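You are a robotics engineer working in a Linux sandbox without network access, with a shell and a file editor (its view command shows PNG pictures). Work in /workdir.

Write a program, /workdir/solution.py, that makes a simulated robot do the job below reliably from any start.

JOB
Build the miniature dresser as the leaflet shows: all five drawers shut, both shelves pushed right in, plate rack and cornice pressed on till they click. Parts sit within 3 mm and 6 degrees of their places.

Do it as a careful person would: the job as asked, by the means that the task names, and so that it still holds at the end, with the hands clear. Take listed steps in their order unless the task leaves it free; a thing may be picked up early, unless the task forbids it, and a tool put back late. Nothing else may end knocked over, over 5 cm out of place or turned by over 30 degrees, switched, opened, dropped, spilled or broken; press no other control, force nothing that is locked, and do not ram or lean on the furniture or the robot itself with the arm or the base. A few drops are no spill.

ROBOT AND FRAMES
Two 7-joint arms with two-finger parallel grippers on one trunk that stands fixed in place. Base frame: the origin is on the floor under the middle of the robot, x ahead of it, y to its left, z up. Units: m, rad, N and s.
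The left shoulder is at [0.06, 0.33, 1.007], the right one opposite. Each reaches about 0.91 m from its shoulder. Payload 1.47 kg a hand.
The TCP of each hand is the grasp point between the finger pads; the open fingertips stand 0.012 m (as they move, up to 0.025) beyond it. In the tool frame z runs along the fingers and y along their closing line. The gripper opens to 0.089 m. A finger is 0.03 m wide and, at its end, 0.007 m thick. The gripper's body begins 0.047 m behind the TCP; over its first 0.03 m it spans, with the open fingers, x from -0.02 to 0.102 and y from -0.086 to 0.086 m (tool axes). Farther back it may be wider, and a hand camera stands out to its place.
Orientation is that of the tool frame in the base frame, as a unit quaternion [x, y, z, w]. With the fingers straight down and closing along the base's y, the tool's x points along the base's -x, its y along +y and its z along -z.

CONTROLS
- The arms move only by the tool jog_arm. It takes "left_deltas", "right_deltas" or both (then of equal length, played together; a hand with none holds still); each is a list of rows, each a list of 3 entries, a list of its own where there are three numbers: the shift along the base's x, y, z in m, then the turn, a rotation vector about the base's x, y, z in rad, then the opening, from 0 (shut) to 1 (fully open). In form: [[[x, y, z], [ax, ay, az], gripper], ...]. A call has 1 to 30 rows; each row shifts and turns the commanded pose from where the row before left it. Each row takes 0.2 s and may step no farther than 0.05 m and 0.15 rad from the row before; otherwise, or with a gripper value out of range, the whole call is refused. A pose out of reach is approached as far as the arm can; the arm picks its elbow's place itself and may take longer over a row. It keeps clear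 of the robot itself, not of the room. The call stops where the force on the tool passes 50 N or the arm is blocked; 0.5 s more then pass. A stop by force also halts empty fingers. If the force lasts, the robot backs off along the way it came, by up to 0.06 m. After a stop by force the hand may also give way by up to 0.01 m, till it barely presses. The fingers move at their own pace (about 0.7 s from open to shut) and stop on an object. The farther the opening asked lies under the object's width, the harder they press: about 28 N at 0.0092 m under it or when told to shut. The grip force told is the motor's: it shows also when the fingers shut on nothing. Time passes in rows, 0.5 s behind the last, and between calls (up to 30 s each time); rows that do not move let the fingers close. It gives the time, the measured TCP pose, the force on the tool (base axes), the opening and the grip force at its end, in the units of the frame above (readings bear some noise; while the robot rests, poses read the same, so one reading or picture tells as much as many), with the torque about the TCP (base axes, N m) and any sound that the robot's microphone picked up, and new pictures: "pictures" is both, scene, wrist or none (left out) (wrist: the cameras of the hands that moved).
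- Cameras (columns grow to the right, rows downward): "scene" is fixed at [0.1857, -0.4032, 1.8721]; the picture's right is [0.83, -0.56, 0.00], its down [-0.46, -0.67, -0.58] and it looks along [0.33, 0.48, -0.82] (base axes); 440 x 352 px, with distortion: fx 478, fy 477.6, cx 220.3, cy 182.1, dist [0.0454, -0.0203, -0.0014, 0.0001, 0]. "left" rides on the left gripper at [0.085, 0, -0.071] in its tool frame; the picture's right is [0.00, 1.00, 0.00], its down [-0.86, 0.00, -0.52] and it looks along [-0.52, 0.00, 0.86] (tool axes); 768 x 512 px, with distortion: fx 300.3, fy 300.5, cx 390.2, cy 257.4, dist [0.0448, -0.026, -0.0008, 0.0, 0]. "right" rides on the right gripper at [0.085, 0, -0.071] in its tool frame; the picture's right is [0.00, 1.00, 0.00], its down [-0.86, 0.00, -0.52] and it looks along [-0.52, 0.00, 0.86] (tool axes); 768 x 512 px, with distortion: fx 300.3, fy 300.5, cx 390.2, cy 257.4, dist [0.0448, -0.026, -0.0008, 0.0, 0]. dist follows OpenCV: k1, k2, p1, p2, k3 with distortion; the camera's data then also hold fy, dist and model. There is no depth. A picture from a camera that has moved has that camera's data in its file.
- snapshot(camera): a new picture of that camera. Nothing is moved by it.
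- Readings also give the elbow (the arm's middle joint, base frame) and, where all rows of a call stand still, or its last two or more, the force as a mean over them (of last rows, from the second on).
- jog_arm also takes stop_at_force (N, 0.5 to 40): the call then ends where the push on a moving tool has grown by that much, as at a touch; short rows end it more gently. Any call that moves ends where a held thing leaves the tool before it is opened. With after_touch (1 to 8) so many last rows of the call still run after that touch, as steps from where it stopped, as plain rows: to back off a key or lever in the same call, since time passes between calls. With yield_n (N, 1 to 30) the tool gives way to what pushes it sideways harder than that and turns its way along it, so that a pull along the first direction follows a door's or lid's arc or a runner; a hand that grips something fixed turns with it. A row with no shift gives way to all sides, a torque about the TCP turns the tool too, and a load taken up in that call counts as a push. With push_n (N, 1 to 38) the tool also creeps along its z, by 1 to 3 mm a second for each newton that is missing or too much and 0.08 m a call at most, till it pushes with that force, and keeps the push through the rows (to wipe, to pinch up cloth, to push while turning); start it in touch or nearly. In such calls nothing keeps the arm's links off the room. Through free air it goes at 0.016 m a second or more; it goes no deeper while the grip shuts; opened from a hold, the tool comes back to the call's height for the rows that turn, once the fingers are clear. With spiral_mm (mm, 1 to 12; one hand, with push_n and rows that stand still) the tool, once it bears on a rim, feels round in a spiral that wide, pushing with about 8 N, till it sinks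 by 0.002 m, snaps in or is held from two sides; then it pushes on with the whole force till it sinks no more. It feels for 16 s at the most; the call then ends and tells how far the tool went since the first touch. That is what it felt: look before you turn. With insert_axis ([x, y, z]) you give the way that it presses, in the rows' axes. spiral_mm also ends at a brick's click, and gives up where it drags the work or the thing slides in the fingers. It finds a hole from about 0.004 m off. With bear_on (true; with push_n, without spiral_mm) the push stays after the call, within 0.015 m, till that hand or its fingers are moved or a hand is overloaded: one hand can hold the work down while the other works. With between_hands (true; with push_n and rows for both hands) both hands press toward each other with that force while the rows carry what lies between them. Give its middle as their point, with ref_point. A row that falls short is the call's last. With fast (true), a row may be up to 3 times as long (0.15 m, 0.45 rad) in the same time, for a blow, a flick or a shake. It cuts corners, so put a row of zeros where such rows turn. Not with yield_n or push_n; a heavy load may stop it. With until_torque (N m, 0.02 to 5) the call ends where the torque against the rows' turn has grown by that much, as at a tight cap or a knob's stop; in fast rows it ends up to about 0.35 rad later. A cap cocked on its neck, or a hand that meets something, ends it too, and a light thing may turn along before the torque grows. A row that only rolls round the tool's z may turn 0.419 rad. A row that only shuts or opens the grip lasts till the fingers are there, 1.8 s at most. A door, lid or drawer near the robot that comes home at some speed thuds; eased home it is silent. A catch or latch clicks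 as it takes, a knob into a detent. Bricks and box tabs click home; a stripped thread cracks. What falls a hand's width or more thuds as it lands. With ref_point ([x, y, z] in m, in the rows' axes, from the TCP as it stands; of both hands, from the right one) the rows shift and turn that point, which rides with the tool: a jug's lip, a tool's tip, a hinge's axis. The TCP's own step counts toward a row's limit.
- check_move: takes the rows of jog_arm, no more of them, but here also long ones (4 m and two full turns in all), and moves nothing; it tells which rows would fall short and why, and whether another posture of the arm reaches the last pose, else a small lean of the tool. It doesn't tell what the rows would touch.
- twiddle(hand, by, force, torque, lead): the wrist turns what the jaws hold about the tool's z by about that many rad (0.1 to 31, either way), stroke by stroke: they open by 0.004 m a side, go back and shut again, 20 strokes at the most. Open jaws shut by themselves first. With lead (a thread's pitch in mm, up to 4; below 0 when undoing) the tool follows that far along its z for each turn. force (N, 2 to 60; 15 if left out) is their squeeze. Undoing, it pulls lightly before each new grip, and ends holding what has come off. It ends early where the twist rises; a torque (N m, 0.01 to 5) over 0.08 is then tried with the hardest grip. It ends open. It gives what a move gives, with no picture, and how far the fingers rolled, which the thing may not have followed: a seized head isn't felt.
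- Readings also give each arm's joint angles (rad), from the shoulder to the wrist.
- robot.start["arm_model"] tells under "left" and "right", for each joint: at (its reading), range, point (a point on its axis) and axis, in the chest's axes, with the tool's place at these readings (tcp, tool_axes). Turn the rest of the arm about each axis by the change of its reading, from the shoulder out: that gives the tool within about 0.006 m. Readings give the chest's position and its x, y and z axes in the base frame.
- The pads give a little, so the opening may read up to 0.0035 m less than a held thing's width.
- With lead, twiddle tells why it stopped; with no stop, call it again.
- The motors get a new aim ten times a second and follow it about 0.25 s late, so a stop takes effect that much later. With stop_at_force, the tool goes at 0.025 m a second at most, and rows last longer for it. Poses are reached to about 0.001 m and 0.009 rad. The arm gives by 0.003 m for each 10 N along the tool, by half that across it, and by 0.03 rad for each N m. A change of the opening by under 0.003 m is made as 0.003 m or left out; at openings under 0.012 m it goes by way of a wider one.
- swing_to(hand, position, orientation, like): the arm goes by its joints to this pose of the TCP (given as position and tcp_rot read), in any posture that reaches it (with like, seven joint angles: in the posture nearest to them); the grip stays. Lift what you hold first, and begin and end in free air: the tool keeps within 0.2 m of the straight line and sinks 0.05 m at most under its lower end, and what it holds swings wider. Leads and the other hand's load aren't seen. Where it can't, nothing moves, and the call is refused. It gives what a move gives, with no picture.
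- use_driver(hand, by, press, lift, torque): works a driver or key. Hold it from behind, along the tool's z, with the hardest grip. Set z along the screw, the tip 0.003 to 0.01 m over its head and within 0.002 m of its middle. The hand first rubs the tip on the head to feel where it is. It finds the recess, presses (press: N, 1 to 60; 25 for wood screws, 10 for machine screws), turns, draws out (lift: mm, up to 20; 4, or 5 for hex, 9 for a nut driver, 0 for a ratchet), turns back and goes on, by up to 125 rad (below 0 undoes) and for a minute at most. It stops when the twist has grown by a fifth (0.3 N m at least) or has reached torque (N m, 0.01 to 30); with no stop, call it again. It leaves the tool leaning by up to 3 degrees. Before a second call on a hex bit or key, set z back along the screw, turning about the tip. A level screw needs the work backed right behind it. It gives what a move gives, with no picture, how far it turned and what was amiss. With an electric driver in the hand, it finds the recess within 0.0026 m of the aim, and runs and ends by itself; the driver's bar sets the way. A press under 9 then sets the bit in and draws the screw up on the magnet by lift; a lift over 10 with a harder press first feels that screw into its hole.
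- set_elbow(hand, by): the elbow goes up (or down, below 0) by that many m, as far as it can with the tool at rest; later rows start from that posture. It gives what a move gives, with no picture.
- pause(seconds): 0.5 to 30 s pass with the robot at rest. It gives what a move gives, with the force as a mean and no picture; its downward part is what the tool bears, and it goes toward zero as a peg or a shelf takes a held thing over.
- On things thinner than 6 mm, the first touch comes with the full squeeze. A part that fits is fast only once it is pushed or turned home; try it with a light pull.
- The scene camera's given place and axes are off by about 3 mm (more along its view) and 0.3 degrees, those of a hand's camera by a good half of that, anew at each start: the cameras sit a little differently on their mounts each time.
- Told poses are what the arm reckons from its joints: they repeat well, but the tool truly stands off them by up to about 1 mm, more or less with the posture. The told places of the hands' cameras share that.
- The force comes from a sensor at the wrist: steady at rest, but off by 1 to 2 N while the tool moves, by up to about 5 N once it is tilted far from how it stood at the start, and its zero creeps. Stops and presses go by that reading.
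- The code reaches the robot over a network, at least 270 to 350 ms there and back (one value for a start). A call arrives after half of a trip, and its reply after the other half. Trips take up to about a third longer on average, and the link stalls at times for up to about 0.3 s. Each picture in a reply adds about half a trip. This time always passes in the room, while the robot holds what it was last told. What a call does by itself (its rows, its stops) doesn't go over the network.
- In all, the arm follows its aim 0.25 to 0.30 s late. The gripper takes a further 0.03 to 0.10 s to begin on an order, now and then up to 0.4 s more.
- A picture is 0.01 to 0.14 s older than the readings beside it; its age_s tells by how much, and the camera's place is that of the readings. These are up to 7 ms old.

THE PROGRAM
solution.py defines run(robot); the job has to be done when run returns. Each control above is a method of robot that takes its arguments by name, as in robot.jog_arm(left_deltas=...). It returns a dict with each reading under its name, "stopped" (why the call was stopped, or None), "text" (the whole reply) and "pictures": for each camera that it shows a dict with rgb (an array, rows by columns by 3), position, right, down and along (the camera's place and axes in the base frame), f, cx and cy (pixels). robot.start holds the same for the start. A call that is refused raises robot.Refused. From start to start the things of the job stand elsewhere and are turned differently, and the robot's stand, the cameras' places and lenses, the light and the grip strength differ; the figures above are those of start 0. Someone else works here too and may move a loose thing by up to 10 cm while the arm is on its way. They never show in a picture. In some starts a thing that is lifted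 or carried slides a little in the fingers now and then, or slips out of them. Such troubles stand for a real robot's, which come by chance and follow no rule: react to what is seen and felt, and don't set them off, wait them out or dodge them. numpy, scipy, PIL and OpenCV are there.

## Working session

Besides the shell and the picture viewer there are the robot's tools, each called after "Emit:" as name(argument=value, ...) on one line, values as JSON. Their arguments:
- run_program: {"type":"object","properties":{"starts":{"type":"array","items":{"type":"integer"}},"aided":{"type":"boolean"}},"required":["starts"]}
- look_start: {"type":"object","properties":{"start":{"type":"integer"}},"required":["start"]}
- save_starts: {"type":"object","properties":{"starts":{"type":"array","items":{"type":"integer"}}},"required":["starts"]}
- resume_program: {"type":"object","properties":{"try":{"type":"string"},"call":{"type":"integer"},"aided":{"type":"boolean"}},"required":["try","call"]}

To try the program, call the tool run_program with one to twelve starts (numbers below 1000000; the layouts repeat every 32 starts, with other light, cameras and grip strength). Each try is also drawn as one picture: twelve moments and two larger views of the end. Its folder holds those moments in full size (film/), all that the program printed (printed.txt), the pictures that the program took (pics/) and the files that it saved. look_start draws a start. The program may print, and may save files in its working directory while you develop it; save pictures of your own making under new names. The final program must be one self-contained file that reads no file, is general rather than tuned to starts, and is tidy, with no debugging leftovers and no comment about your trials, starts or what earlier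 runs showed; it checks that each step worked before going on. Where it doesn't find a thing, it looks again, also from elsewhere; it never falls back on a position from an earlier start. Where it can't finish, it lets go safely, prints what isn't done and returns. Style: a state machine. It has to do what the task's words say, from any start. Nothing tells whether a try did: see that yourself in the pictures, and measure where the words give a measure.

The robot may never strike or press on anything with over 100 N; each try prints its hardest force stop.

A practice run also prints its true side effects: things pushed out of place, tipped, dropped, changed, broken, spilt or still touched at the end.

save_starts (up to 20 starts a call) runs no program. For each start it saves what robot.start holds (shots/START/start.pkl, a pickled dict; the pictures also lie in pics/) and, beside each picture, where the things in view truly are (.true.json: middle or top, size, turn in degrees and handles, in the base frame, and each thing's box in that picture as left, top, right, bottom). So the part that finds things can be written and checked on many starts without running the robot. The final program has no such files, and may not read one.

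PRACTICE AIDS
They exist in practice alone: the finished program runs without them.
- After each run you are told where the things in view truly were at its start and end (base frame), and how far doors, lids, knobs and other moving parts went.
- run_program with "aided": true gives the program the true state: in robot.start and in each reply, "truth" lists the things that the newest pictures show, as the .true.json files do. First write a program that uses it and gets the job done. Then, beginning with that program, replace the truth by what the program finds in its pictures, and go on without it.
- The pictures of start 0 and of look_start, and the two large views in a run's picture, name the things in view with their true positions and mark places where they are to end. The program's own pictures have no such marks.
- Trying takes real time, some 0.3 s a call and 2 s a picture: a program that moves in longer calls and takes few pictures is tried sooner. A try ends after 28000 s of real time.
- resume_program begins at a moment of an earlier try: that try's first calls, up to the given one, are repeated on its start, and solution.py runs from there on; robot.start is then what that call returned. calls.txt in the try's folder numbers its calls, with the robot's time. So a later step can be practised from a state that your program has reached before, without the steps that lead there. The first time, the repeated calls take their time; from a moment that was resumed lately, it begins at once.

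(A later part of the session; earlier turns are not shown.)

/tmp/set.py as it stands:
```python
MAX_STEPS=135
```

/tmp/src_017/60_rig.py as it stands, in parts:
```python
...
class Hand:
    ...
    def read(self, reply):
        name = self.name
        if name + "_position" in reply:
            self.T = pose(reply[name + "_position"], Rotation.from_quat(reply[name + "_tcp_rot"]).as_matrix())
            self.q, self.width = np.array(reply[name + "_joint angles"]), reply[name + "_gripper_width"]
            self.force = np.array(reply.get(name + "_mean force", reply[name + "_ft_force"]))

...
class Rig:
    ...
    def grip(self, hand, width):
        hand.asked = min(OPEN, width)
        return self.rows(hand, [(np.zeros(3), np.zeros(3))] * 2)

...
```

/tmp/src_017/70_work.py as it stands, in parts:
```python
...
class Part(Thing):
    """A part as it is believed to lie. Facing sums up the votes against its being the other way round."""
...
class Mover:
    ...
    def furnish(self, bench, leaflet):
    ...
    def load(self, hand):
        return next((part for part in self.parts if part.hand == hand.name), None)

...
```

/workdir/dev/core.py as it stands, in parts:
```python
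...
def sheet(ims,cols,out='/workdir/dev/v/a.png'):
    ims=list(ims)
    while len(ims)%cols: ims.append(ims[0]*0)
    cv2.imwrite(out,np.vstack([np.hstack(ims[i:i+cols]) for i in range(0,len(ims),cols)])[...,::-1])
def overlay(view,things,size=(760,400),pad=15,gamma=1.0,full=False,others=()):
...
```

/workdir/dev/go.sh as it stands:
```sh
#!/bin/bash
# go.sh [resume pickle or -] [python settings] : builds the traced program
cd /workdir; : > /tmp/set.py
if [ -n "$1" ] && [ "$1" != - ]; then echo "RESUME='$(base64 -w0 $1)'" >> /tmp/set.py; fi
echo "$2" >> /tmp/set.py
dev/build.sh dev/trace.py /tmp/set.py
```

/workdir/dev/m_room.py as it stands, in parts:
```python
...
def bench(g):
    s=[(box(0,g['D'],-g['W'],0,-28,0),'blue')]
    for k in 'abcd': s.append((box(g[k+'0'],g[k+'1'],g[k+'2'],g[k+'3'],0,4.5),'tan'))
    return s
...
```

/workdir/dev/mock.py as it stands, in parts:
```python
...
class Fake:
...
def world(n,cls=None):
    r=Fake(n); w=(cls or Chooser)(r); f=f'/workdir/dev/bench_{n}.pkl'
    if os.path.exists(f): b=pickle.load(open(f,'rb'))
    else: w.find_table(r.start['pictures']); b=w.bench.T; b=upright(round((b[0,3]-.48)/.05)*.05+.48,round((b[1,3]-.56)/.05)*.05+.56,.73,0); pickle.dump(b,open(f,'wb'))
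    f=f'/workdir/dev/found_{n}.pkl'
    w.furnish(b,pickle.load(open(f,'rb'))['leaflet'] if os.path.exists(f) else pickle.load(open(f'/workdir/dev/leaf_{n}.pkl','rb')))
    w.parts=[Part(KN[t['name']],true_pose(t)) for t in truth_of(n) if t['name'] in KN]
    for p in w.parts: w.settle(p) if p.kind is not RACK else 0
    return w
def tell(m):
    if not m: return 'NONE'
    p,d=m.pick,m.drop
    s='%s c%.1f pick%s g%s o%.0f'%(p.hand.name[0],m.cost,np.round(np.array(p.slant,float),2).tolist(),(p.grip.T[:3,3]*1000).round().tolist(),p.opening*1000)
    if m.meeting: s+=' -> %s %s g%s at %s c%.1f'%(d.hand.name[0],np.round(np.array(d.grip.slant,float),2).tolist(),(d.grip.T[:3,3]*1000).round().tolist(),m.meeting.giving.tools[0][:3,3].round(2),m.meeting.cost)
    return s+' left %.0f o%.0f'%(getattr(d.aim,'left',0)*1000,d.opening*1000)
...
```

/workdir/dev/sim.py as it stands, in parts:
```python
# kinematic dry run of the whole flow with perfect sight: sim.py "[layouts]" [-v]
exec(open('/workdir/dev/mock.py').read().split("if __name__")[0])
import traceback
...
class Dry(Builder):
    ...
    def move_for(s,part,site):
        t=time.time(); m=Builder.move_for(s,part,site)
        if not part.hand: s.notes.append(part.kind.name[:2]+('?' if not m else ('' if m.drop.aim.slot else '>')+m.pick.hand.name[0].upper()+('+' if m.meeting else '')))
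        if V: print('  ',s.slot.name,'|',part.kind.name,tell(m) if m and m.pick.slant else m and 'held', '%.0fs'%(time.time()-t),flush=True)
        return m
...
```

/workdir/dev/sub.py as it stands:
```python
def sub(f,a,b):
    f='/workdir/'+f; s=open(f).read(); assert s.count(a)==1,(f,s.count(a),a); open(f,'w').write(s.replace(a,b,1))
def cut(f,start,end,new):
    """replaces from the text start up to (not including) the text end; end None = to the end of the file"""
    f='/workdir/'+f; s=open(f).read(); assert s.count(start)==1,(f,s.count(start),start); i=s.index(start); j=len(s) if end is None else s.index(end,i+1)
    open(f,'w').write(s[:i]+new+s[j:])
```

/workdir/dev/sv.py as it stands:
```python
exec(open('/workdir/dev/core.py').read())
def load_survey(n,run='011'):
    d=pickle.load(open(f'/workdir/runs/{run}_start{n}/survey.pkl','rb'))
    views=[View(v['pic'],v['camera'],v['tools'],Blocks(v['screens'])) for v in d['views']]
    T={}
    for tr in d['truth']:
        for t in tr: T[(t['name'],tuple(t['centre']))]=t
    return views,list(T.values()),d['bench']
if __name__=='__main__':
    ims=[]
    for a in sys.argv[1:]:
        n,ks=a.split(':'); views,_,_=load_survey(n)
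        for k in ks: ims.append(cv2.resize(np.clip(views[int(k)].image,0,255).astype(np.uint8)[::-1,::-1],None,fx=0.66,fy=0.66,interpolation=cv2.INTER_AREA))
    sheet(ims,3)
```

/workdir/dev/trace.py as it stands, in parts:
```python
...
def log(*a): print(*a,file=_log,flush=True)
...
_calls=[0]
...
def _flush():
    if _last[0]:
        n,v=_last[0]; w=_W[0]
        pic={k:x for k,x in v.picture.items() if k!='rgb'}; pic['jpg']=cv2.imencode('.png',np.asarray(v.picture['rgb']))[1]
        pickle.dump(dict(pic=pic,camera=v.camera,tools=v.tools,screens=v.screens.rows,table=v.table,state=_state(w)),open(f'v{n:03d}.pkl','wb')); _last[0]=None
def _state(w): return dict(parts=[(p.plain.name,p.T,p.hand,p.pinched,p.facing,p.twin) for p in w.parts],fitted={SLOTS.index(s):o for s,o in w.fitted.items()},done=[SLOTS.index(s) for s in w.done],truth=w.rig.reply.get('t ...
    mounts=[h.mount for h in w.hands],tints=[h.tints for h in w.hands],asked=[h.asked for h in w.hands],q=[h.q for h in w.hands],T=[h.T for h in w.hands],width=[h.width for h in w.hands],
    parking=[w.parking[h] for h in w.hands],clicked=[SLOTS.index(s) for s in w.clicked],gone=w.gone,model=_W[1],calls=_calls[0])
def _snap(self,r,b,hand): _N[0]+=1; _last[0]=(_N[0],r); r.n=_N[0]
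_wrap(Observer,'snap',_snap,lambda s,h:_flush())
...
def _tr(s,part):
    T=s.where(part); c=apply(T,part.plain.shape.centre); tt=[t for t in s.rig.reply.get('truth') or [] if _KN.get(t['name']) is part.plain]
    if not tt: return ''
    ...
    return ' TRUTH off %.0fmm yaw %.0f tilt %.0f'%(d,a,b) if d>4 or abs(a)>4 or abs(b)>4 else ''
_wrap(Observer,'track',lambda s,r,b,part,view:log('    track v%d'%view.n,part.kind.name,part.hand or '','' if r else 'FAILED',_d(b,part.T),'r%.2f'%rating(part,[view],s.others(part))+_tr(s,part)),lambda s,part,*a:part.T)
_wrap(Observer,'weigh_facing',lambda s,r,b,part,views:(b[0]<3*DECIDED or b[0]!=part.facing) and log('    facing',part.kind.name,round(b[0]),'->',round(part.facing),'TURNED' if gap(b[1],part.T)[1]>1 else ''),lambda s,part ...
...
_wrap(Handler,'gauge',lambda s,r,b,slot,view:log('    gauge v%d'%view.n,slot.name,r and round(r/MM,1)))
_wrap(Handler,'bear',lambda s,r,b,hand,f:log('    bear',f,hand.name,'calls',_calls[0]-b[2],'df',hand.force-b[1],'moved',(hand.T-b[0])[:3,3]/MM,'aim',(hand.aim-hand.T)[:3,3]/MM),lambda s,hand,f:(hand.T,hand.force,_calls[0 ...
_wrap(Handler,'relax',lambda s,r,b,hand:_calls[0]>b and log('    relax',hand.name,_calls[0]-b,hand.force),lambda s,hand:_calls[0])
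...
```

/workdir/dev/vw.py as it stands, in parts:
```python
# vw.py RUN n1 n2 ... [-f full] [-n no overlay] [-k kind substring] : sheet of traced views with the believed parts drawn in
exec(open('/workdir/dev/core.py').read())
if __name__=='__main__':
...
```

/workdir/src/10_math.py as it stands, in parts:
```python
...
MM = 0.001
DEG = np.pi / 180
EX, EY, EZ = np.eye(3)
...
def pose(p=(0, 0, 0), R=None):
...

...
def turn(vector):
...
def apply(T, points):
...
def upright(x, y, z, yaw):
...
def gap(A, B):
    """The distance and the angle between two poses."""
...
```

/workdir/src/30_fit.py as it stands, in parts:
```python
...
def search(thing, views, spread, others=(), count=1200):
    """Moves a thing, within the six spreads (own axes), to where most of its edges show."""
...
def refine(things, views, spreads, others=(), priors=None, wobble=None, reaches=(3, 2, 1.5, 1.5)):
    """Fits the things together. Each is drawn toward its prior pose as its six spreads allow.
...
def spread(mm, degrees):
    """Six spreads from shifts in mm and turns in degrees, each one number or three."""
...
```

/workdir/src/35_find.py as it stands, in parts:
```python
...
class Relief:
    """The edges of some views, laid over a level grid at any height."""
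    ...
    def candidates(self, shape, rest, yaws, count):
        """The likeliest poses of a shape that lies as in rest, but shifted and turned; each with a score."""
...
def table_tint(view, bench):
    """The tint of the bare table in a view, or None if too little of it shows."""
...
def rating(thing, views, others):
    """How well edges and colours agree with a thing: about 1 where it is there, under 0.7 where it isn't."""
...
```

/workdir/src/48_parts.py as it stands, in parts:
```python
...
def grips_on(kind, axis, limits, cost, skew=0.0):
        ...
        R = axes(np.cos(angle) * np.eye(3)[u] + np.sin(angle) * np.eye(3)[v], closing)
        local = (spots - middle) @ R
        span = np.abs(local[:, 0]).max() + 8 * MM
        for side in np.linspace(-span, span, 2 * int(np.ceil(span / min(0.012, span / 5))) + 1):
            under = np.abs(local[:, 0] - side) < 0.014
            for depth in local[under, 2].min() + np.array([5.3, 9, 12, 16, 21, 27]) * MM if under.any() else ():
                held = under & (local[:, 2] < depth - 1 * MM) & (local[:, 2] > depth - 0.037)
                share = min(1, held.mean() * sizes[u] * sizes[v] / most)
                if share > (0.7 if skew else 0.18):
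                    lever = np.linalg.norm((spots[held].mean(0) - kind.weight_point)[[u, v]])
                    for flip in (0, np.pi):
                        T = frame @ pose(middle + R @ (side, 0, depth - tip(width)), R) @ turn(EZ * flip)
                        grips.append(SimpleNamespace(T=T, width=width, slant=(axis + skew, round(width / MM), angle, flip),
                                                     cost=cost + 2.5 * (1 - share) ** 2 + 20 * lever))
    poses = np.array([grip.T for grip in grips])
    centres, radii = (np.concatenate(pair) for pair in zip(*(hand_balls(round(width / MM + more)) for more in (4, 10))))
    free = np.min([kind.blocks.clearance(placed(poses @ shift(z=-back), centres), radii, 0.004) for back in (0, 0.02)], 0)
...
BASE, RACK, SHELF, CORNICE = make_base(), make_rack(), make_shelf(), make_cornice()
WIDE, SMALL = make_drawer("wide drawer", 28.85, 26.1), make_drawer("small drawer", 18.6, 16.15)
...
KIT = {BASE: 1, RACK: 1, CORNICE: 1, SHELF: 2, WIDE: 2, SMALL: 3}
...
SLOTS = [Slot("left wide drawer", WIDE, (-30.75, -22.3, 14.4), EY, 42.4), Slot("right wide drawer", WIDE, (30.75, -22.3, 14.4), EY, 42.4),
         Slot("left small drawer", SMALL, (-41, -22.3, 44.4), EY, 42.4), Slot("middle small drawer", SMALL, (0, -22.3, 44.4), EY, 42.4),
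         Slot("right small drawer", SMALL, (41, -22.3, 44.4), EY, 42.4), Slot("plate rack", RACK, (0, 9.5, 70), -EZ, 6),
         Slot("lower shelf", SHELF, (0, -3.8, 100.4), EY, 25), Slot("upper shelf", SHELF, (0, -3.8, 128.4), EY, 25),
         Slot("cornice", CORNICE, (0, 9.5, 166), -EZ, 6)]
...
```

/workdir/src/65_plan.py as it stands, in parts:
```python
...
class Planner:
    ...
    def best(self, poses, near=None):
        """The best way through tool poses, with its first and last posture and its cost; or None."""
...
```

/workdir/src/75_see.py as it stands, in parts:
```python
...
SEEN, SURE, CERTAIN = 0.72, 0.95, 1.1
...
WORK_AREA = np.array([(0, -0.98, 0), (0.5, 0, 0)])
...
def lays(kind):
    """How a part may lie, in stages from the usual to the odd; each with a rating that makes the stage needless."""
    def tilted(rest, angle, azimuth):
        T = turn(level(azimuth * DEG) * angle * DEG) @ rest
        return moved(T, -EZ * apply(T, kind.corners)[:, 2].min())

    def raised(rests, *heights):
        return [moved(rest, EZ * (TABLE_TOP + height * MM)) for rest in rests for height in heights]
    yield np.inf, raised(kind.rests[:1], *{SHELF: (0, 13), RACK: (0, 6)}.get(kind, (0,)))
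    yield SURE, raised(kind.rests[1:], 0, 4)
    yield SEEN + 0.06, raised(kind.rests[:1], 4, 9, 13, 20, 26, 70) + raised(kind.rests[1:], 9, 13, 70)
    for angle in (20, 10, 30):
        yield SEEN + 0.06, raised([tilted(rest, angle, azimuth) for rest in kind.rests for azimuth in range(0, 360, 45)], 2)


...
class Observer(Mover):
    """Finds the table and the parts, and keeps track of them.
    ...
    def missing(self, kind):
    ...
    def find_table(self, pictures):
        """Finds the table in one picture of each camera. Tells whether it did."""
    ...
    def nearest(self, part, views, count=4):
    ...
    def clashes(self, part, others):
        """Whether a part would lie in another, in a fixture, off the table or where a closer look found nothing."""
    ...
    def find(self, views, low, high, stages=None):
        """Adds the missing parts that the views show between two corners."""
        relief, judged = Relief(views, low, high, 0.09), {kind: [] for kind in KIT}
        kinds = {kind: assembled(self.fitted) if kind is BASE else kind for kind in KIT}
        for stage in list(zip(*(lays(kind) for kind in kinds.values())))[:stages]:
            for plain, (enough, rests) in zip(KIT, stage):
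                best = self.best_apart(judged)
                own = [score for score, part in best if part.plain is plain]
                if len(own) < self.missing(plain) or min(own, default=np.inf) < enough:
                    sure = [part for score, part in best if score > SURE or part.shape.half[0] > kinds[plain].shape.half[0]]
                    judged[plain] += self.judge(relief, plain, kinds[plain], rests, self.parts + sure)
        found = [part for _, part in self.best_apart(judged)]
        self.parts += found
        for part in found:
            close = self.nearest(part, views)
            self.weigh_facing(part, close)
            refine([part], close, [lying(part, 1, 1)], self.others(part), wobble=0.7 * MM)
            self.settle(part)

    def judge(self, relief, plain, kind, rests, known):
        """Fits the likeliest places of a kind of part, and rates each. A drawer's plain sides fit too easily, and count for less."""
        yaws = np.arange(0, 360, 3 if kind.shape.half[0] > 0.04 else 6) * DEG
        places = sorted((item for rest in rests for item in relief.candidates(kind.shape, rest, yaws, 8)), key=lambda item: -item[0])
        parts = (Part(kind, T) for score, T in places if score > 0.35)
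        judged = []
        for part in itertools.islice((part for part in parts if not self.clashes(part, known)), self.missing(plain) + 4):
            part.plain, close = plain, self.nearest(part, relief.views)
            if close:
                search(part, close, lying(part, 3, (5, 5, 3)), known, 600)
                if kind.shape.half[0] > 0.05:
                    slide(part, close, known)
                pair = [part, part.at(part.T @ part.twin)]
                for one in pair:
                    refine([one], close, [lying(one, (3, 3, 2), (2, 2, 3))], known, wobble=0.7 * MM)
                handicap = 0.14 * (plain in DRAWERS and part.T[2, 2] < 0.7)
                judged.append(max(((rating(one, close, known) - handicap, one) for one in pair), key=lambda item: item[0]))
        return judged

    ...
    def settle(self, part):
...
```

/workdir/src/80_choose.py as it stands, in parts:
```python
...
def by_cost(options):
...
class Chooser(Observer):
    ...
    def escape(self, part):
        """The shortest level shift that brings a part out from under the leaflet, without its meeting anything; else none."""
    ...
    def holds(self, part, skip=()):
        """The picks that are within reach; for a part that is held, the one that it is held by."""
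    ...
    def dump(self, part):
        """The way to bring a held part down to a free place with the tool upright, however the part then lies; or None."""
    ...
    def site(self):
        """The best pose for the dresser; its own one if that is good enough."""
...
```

View /workdir/dev/v/a.png

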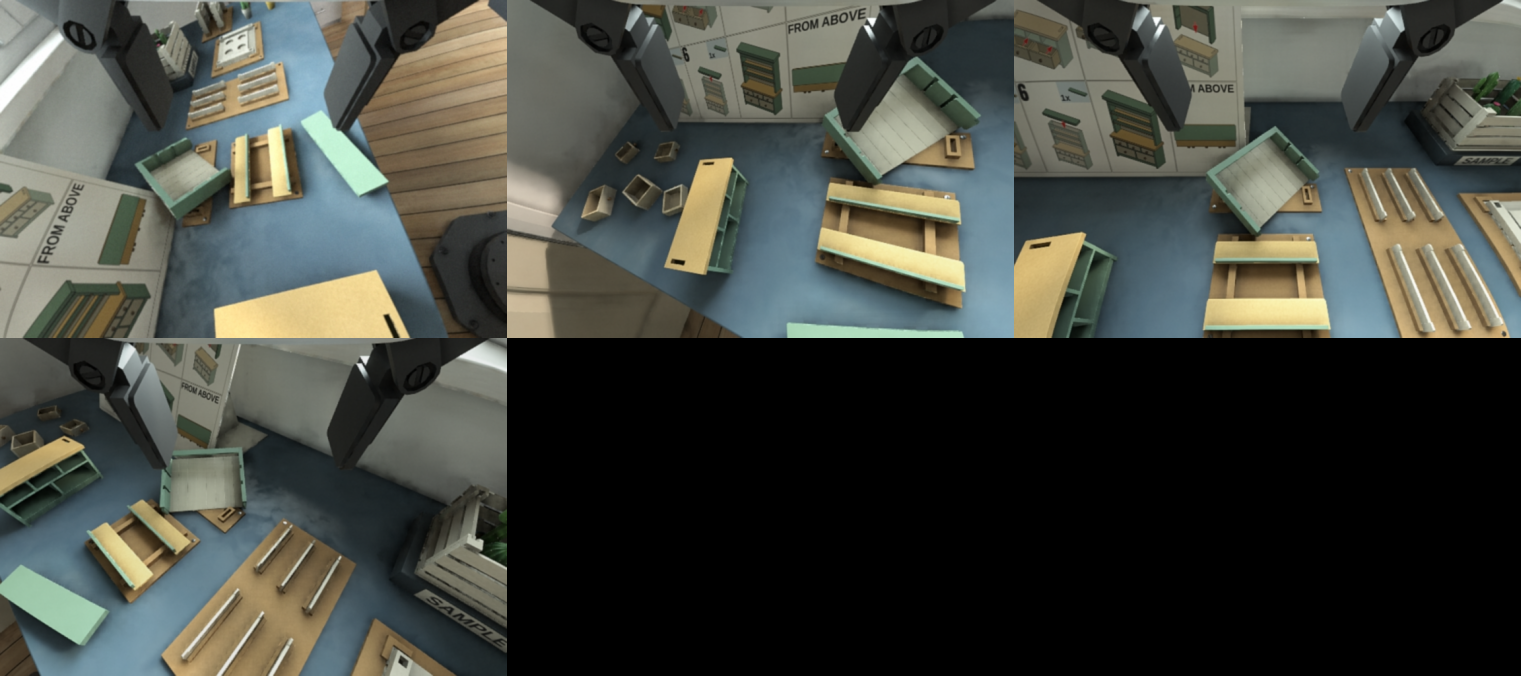

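```bash
cd /workdir; cat > dev/t_f4.py <<'EOF'
src=open('/workdir/dev/t_find.py').read(); exec(src.split("for a in sys.argv")[0])
n='4'; r=Fake(n); w=Observer(r)
views,truth,bT=load_survey(n); w.find_table(r.start['pictures'])
tints=[table_tint(v,bT) for v in views]
for i,v in enumerate(views): v.table=np.median([x for x in (tints[:4] if i<4 else tints[4:]) if x is not None],0)
w.furnish(w.bench.T,pickle.load(open('/workdir/dev/found_4.pkl','rb'))['leaflet'])
x=[x for x in truth if x['name']=='plate rack'][0]; best=None
for a in (-15,-8,0,8,15):
    p=Part(RACK,upright(*x['centre'],x['yaw']*DEG)@turn(-EX*70*DEG)@turn(EZ*a*DEG)@pose(-RACK.shape.centre)); cl=w.nearest(p,views)
    search(p,cl,spread(8,8),(),4000); refine([p],cl,[spread(3,3)],wobble=0.7*MM); s=rating(p,cl,[])
    if not best or s>best[0]: best=(s,p)
s,p=best; print(s,p.T[2,:3],apply(p.T,RACK.corners)[:,2].min(),'clash',w.clashes(p,[])); pickle.dump(p.T,open('/workdir/dev/rack4.pkl','wb'))
relief=Relief(views,*apply(w.bench.T,WORK_AREA),0.09); C=pose(RACK.shape.centre)
for k,(enough,rests) in enumerate(lays(RACK)):
    places=sorted((item for rest in rests for item in relief.candidates(RACK.shape,rest,np.arange(0,360,3)*DEG,8)),key=lambda i:-i[0])
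    print(k,[round(float(s),2) for s,T in places[:6]],[(i,round(float(s),2),*np.round(np.divide(gap(T@C,p.T@C),(MM,DEG))).tolist()) for i,(s,T) in enumerate(places) if gap(T@C,p.T@C)[0]<0.02][:4],flush=True)
sheet([overlay(v,[p]) for v in cl],2)
EOF
OMP_NUM_THREADS=1 python3 dev/t_f4.py;  grep -v lose /tmp/b.txt | cut -c1-200
```

```text
1.0986829527134618 [-0.0022 -0.9365  0.3507] 0.7351716337940941 clash False
0 [0.5, 0.49, 0.48, 0.47, 0.46, 0.46] []
1 [0.53, 0.52, 0.52, 0.52, 0.52, 0.51] []
2 [0.52, 0.52, 0.52, 0.51, 0.5, 0.5] [(84, 0.38, 11.0, 168.0), (96, 0.37, 9.0, 168.0)]
3 [0.64, 0.64, 0.61, 0.6, 0.6, 0.59] [(15, 0.51, 4.0, 1.0), (25, 0.48, 7.0, 180.0), (53, 0.45, 9.0, 180.0), (87, 0.43, 9.0, 179.0)]
4 [0.65, 0.59, 0.59, 0.58, 0.58, 0.58] [(157, 0.41, 11.0, 162.0), (173, 0.4, 20.0, 99.0), (184, 0.39, 7.0, 101.0), (186, 0.39, 16.0, 11.0)]
5 [0.57, 0.55, 0.53, 0.51, 0.5, 0.5] [(147, 0.38, 6.0, 10.0), (184, 0.36, 9.0, 171.0)]
FETCH: no hand can take the small drawer
FETCH: no hand can take the small drawer
FETCH: no hand can take the small drawer
FETCH: no hand can take the small drawer
FETCH: no hand can take the small drawer
FETCH: no hand can take the small drawer
FETCH: no hand can take the small drawer
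FETCH: no hand can take the small drawer
FETCH: no hand can take the small drawer
FETCH: no hand can take the small drawer
FETCH: no hand can take the small drawer
FETCH: no hand can take the small drawer
FETCH: no hand can take the small drawer
FETCH: no hand can take the small drawer
FETCH: no hand can take the small drawer
FETCH: no hand can take the small drawer
FETCH: no hand can take the small drawer
FETCH: no hand can take the small drawer
FETCH: no hand can take the small drawer
FETCH: no hand can take the small drawer
FETCH: no hand can take the small drawer
FETCH: no hand can take the small drawer
FETCH: no hand can take the small drawer
FETCH: no hand can take the small drawer
FETCH: no hand can take the small drawer
FETCH: no hand can take the small drawer
FETCH: no hand can take the small drawer
FETCH: no hand can take the small drawer
FETCH: no hand can take the small drawer
FETCH: no hand can take the small drawer
Not done: right small drawer, plate rack, lower shelf, upper shelf, cornice
17 4 cpu 48 t 339 ba>L wiL wiL smL smL sm? sm? sm? sm? sm? sm? sm? sm? sm? sm? sm? sm? sm? sm? sm? sm? sm? sm? sm? sm? sm? sm? sm? sm? sm? sm? sm? sm? sm? sm?
```

```bash
cd /workdir; python3 - <<'EOF'
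exec(open('/workdir/dev/sub.py').read())
sub('src/48_parts.py',"if share > (0.7 if skew else 0.18):","if share > 0.18 and (R[2, 2] < -0.3 or not skew):")
sub('src/75_see.py',"self.missing(plain) + 4):","self.missing(plain) + (4 if len(rests) < 12 else 16)):")
sub('dev/mock.py',"    for p in w.parts: w.settle(p) if p.kind is not RACK else 0\n","    for p in w.parts:\n        if p.kind is not RACK: w.settle(p)\n        elif n==4: p.T=pickle.load(open('/workdir/dev/rack4.pkl','rb'))\n")
EOF
cat > /tmp/c.py <<'EOF'
exec(open('/workdir/dev/mock.py').read().split("if __name__")[0])
print(len(SMALL.grips),len(WIDE.grips),[[len(r) for _,r in lays(k)] for k in KIT])
w=world(17,Builder); p=max((p for p in w.parts if p.kind is SMALL),key=lambda p:p.T[0,3]); H=w.holds(p); print(len(H),[(round(float(h.cost),1),round(h.slant[2]/DEG),(h.grip.T[:3,3]*1000).round().tolist()) for h in by_cost(H)[:4]])
w.slot=SLOTS[2]; t=time.time(); print(tell(w.move_for(p,w.site())),time.time()-t)
w=world(4,Builder); p=[p for p in w.parts if p.kind is RACK][0]; H=w.holds(p); print(w.escape(p),len(H),[(round(float(h.cost),1),h.hand.name,h.slant[:2],round(h.slant[2]/DEG),(h.grip.T[:3,3]*1000).round().tolist()) for h in by_cost(H)[:4]])
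EOF
OMP_NUM_THREADS=1 python3 /tmp/c.py;  grep -v "lose\|no hand" /tmp/b.txt | cut -c1-200
```

```text
6428 6528 [[1, 10, 21, 48, 48, 48], [2, 6, 15, 32, 32, 32], [1, 6, 15, 32, 32, 32], [2, 4, 12, 24, 24, 24], [1, 10, 21, 48, 48, 48], [1, 8, 18, 40, 40, 40]]
35 [(6.2, 210, [-7.0, 28.0, 31.0]), (6.4, 210, [-8.0, 29.0, 28.0]), (6.8, 210, [-6.0, 26.0, 26.0]), (6.8, 225, [-4.0, 24.0, 28.0])]
l c12.5 pick[0.85, 56.0, 4.19, 3.14] g[-0.0, 22.0, 34.0] o62 left 0 o72 1.5224456787109375
[0. 0. 0.] 378 [(1.6, 'right', (0.0, 6), 0, [-61.0, -21.0, 53.0]), (1.6, 'right', (0.0, 6), 0, [-61.0, -21.0, 53.0]), (1.6, 'right', (0.0, 6), 0, [61.0, -21.0, 53.0]), (1.6, 'right', (0.0, 6), 0, [61.0, -21.0, 53.0])]
Not done: right small drawer, plate rack, lower shelf, upper shelf, cornice
17 4 cpu 48 t 339 ba>L wiL wiL smL smL sm? sm? sm? sm? sm? sm? sm? sm? sm? sm? sm? sm? sm? sm? sm? sm? sm? sm? sm? sm? sm? sm? sm? sm? sm? sm? sm? sm? sm? sm?
```

```bash
cd /workdir; python3 - <<'EOF'
exec(open('/workdir/dev/sub.py').read())
sub('src/75_see.py','''    """How a part may lie, in stages from the usual to the odd; each with a rating that makes the stage needless."""''',
'''    """How a part may lie, in stages from the usual to the odd.

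    Each comes with a rating that makes the stage needless, and with how many wrong places are worth trying.
    """''')
sub('src/75_see.py',"yield np.inf, raised(","yield np.inf, 5, raised(")
sub('src/75_see.py',"yield SURE, raised(","yield SURE, 5, raised(")
sub('src/75_see.py',"yield SEEN + 0.06, raised(kind.rests[:1], 4,","yield SEEN + 0.06, 10, raised(kind.rests[:1], 4,")
sub('src/75_see.py',"yield SEEN + 0.06, raised([tilted","yield SEEN + 0.06, 24, raised([tilted")
sub('src/75_see.py',"for plain, (enough, rests) in zip","for plain, (enough, tries, rests) in zip")
sub('src/75_see.py',"kinds[plain], rests, self.parts + sure)","kinds[plain], rests, tries, self.parts + sure)")
sub('src/75_see.py',"def judge(self, relief, plain, kind, rests, known):","def judge(self, relief, plain, kind, rests, tries, known):")
sub('src/75_see.py',"self.missing(plain) + (4 if len(rests) < 12 else 16)):","self.missing(plain) + tries):")
EOF
OMP_NUM_THREADS=1 python3 dev/t_find.py 4;  grep -v "lose\|no hand" /tmp/b.txt | cut -c1-200 | tail -n +3
```

```text
4 113s 10 co 1,0 r1.01 f181
The dresser is built.
8 9 cpu 115 t 838 co>L ba>L wiL wi>L wiL smL smL smL plR+ shR+ shR+ coL
The dresser is built.
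23 9 cpu 93 t 768 sm>L wi>L ba>R wiL wiL NOBRACE smL smL smL plR shR+ shR+ coR
```

```bash
cd /workdir; python3 - <<'EOF'
exec(open('/workdir/dev/sub.py').read())
sub('dev/trace.py',"lambda s,r,b,part,view:log('    track v%d'","lambda s,r,b,part,view,**k:log('    track v%d'")
sub('dev/trace.py',"+_tr(s,part)),lambda s,part,*a:part.T)","+_tr(s,part)),lambda s,part,*a,**k:part.T)\n_wrap(Observer,'tie',lambda s,r,b,view,part:log('    tie v%d'%view.n,part.kind.name,r,(view.camera-b)[:3,3]/MM),lambda s,view,part:view.camera)")
sub('dev/trace.py',"table=v.table,state=_state(w))","table=v.table,state=_state(w),truth=v.truth)")
sub('dev/trace.py',"r.n=_N[0]","r.n=_N[0]; r.truth=self.rig.reply.get('truth')")
sub('dev/trace.py',"lambda s,r,b,hand,f:log('    bear',f,","lambda s,r,b,hand,f:_calls[0]>b[2] and log('    bear',round(f),")
EOF
dev/go.sh - "MAX_STEPS=150"; (OMP_NUM_THREADS=1 nohup python3 dev/sim.py "[17,22,10,4]+[n for n in range(32) if n not in (17,22,10,4,8,23)]" > /tmp/s1.txt 2>&1 &)
```

```text
2866 solution.py
```

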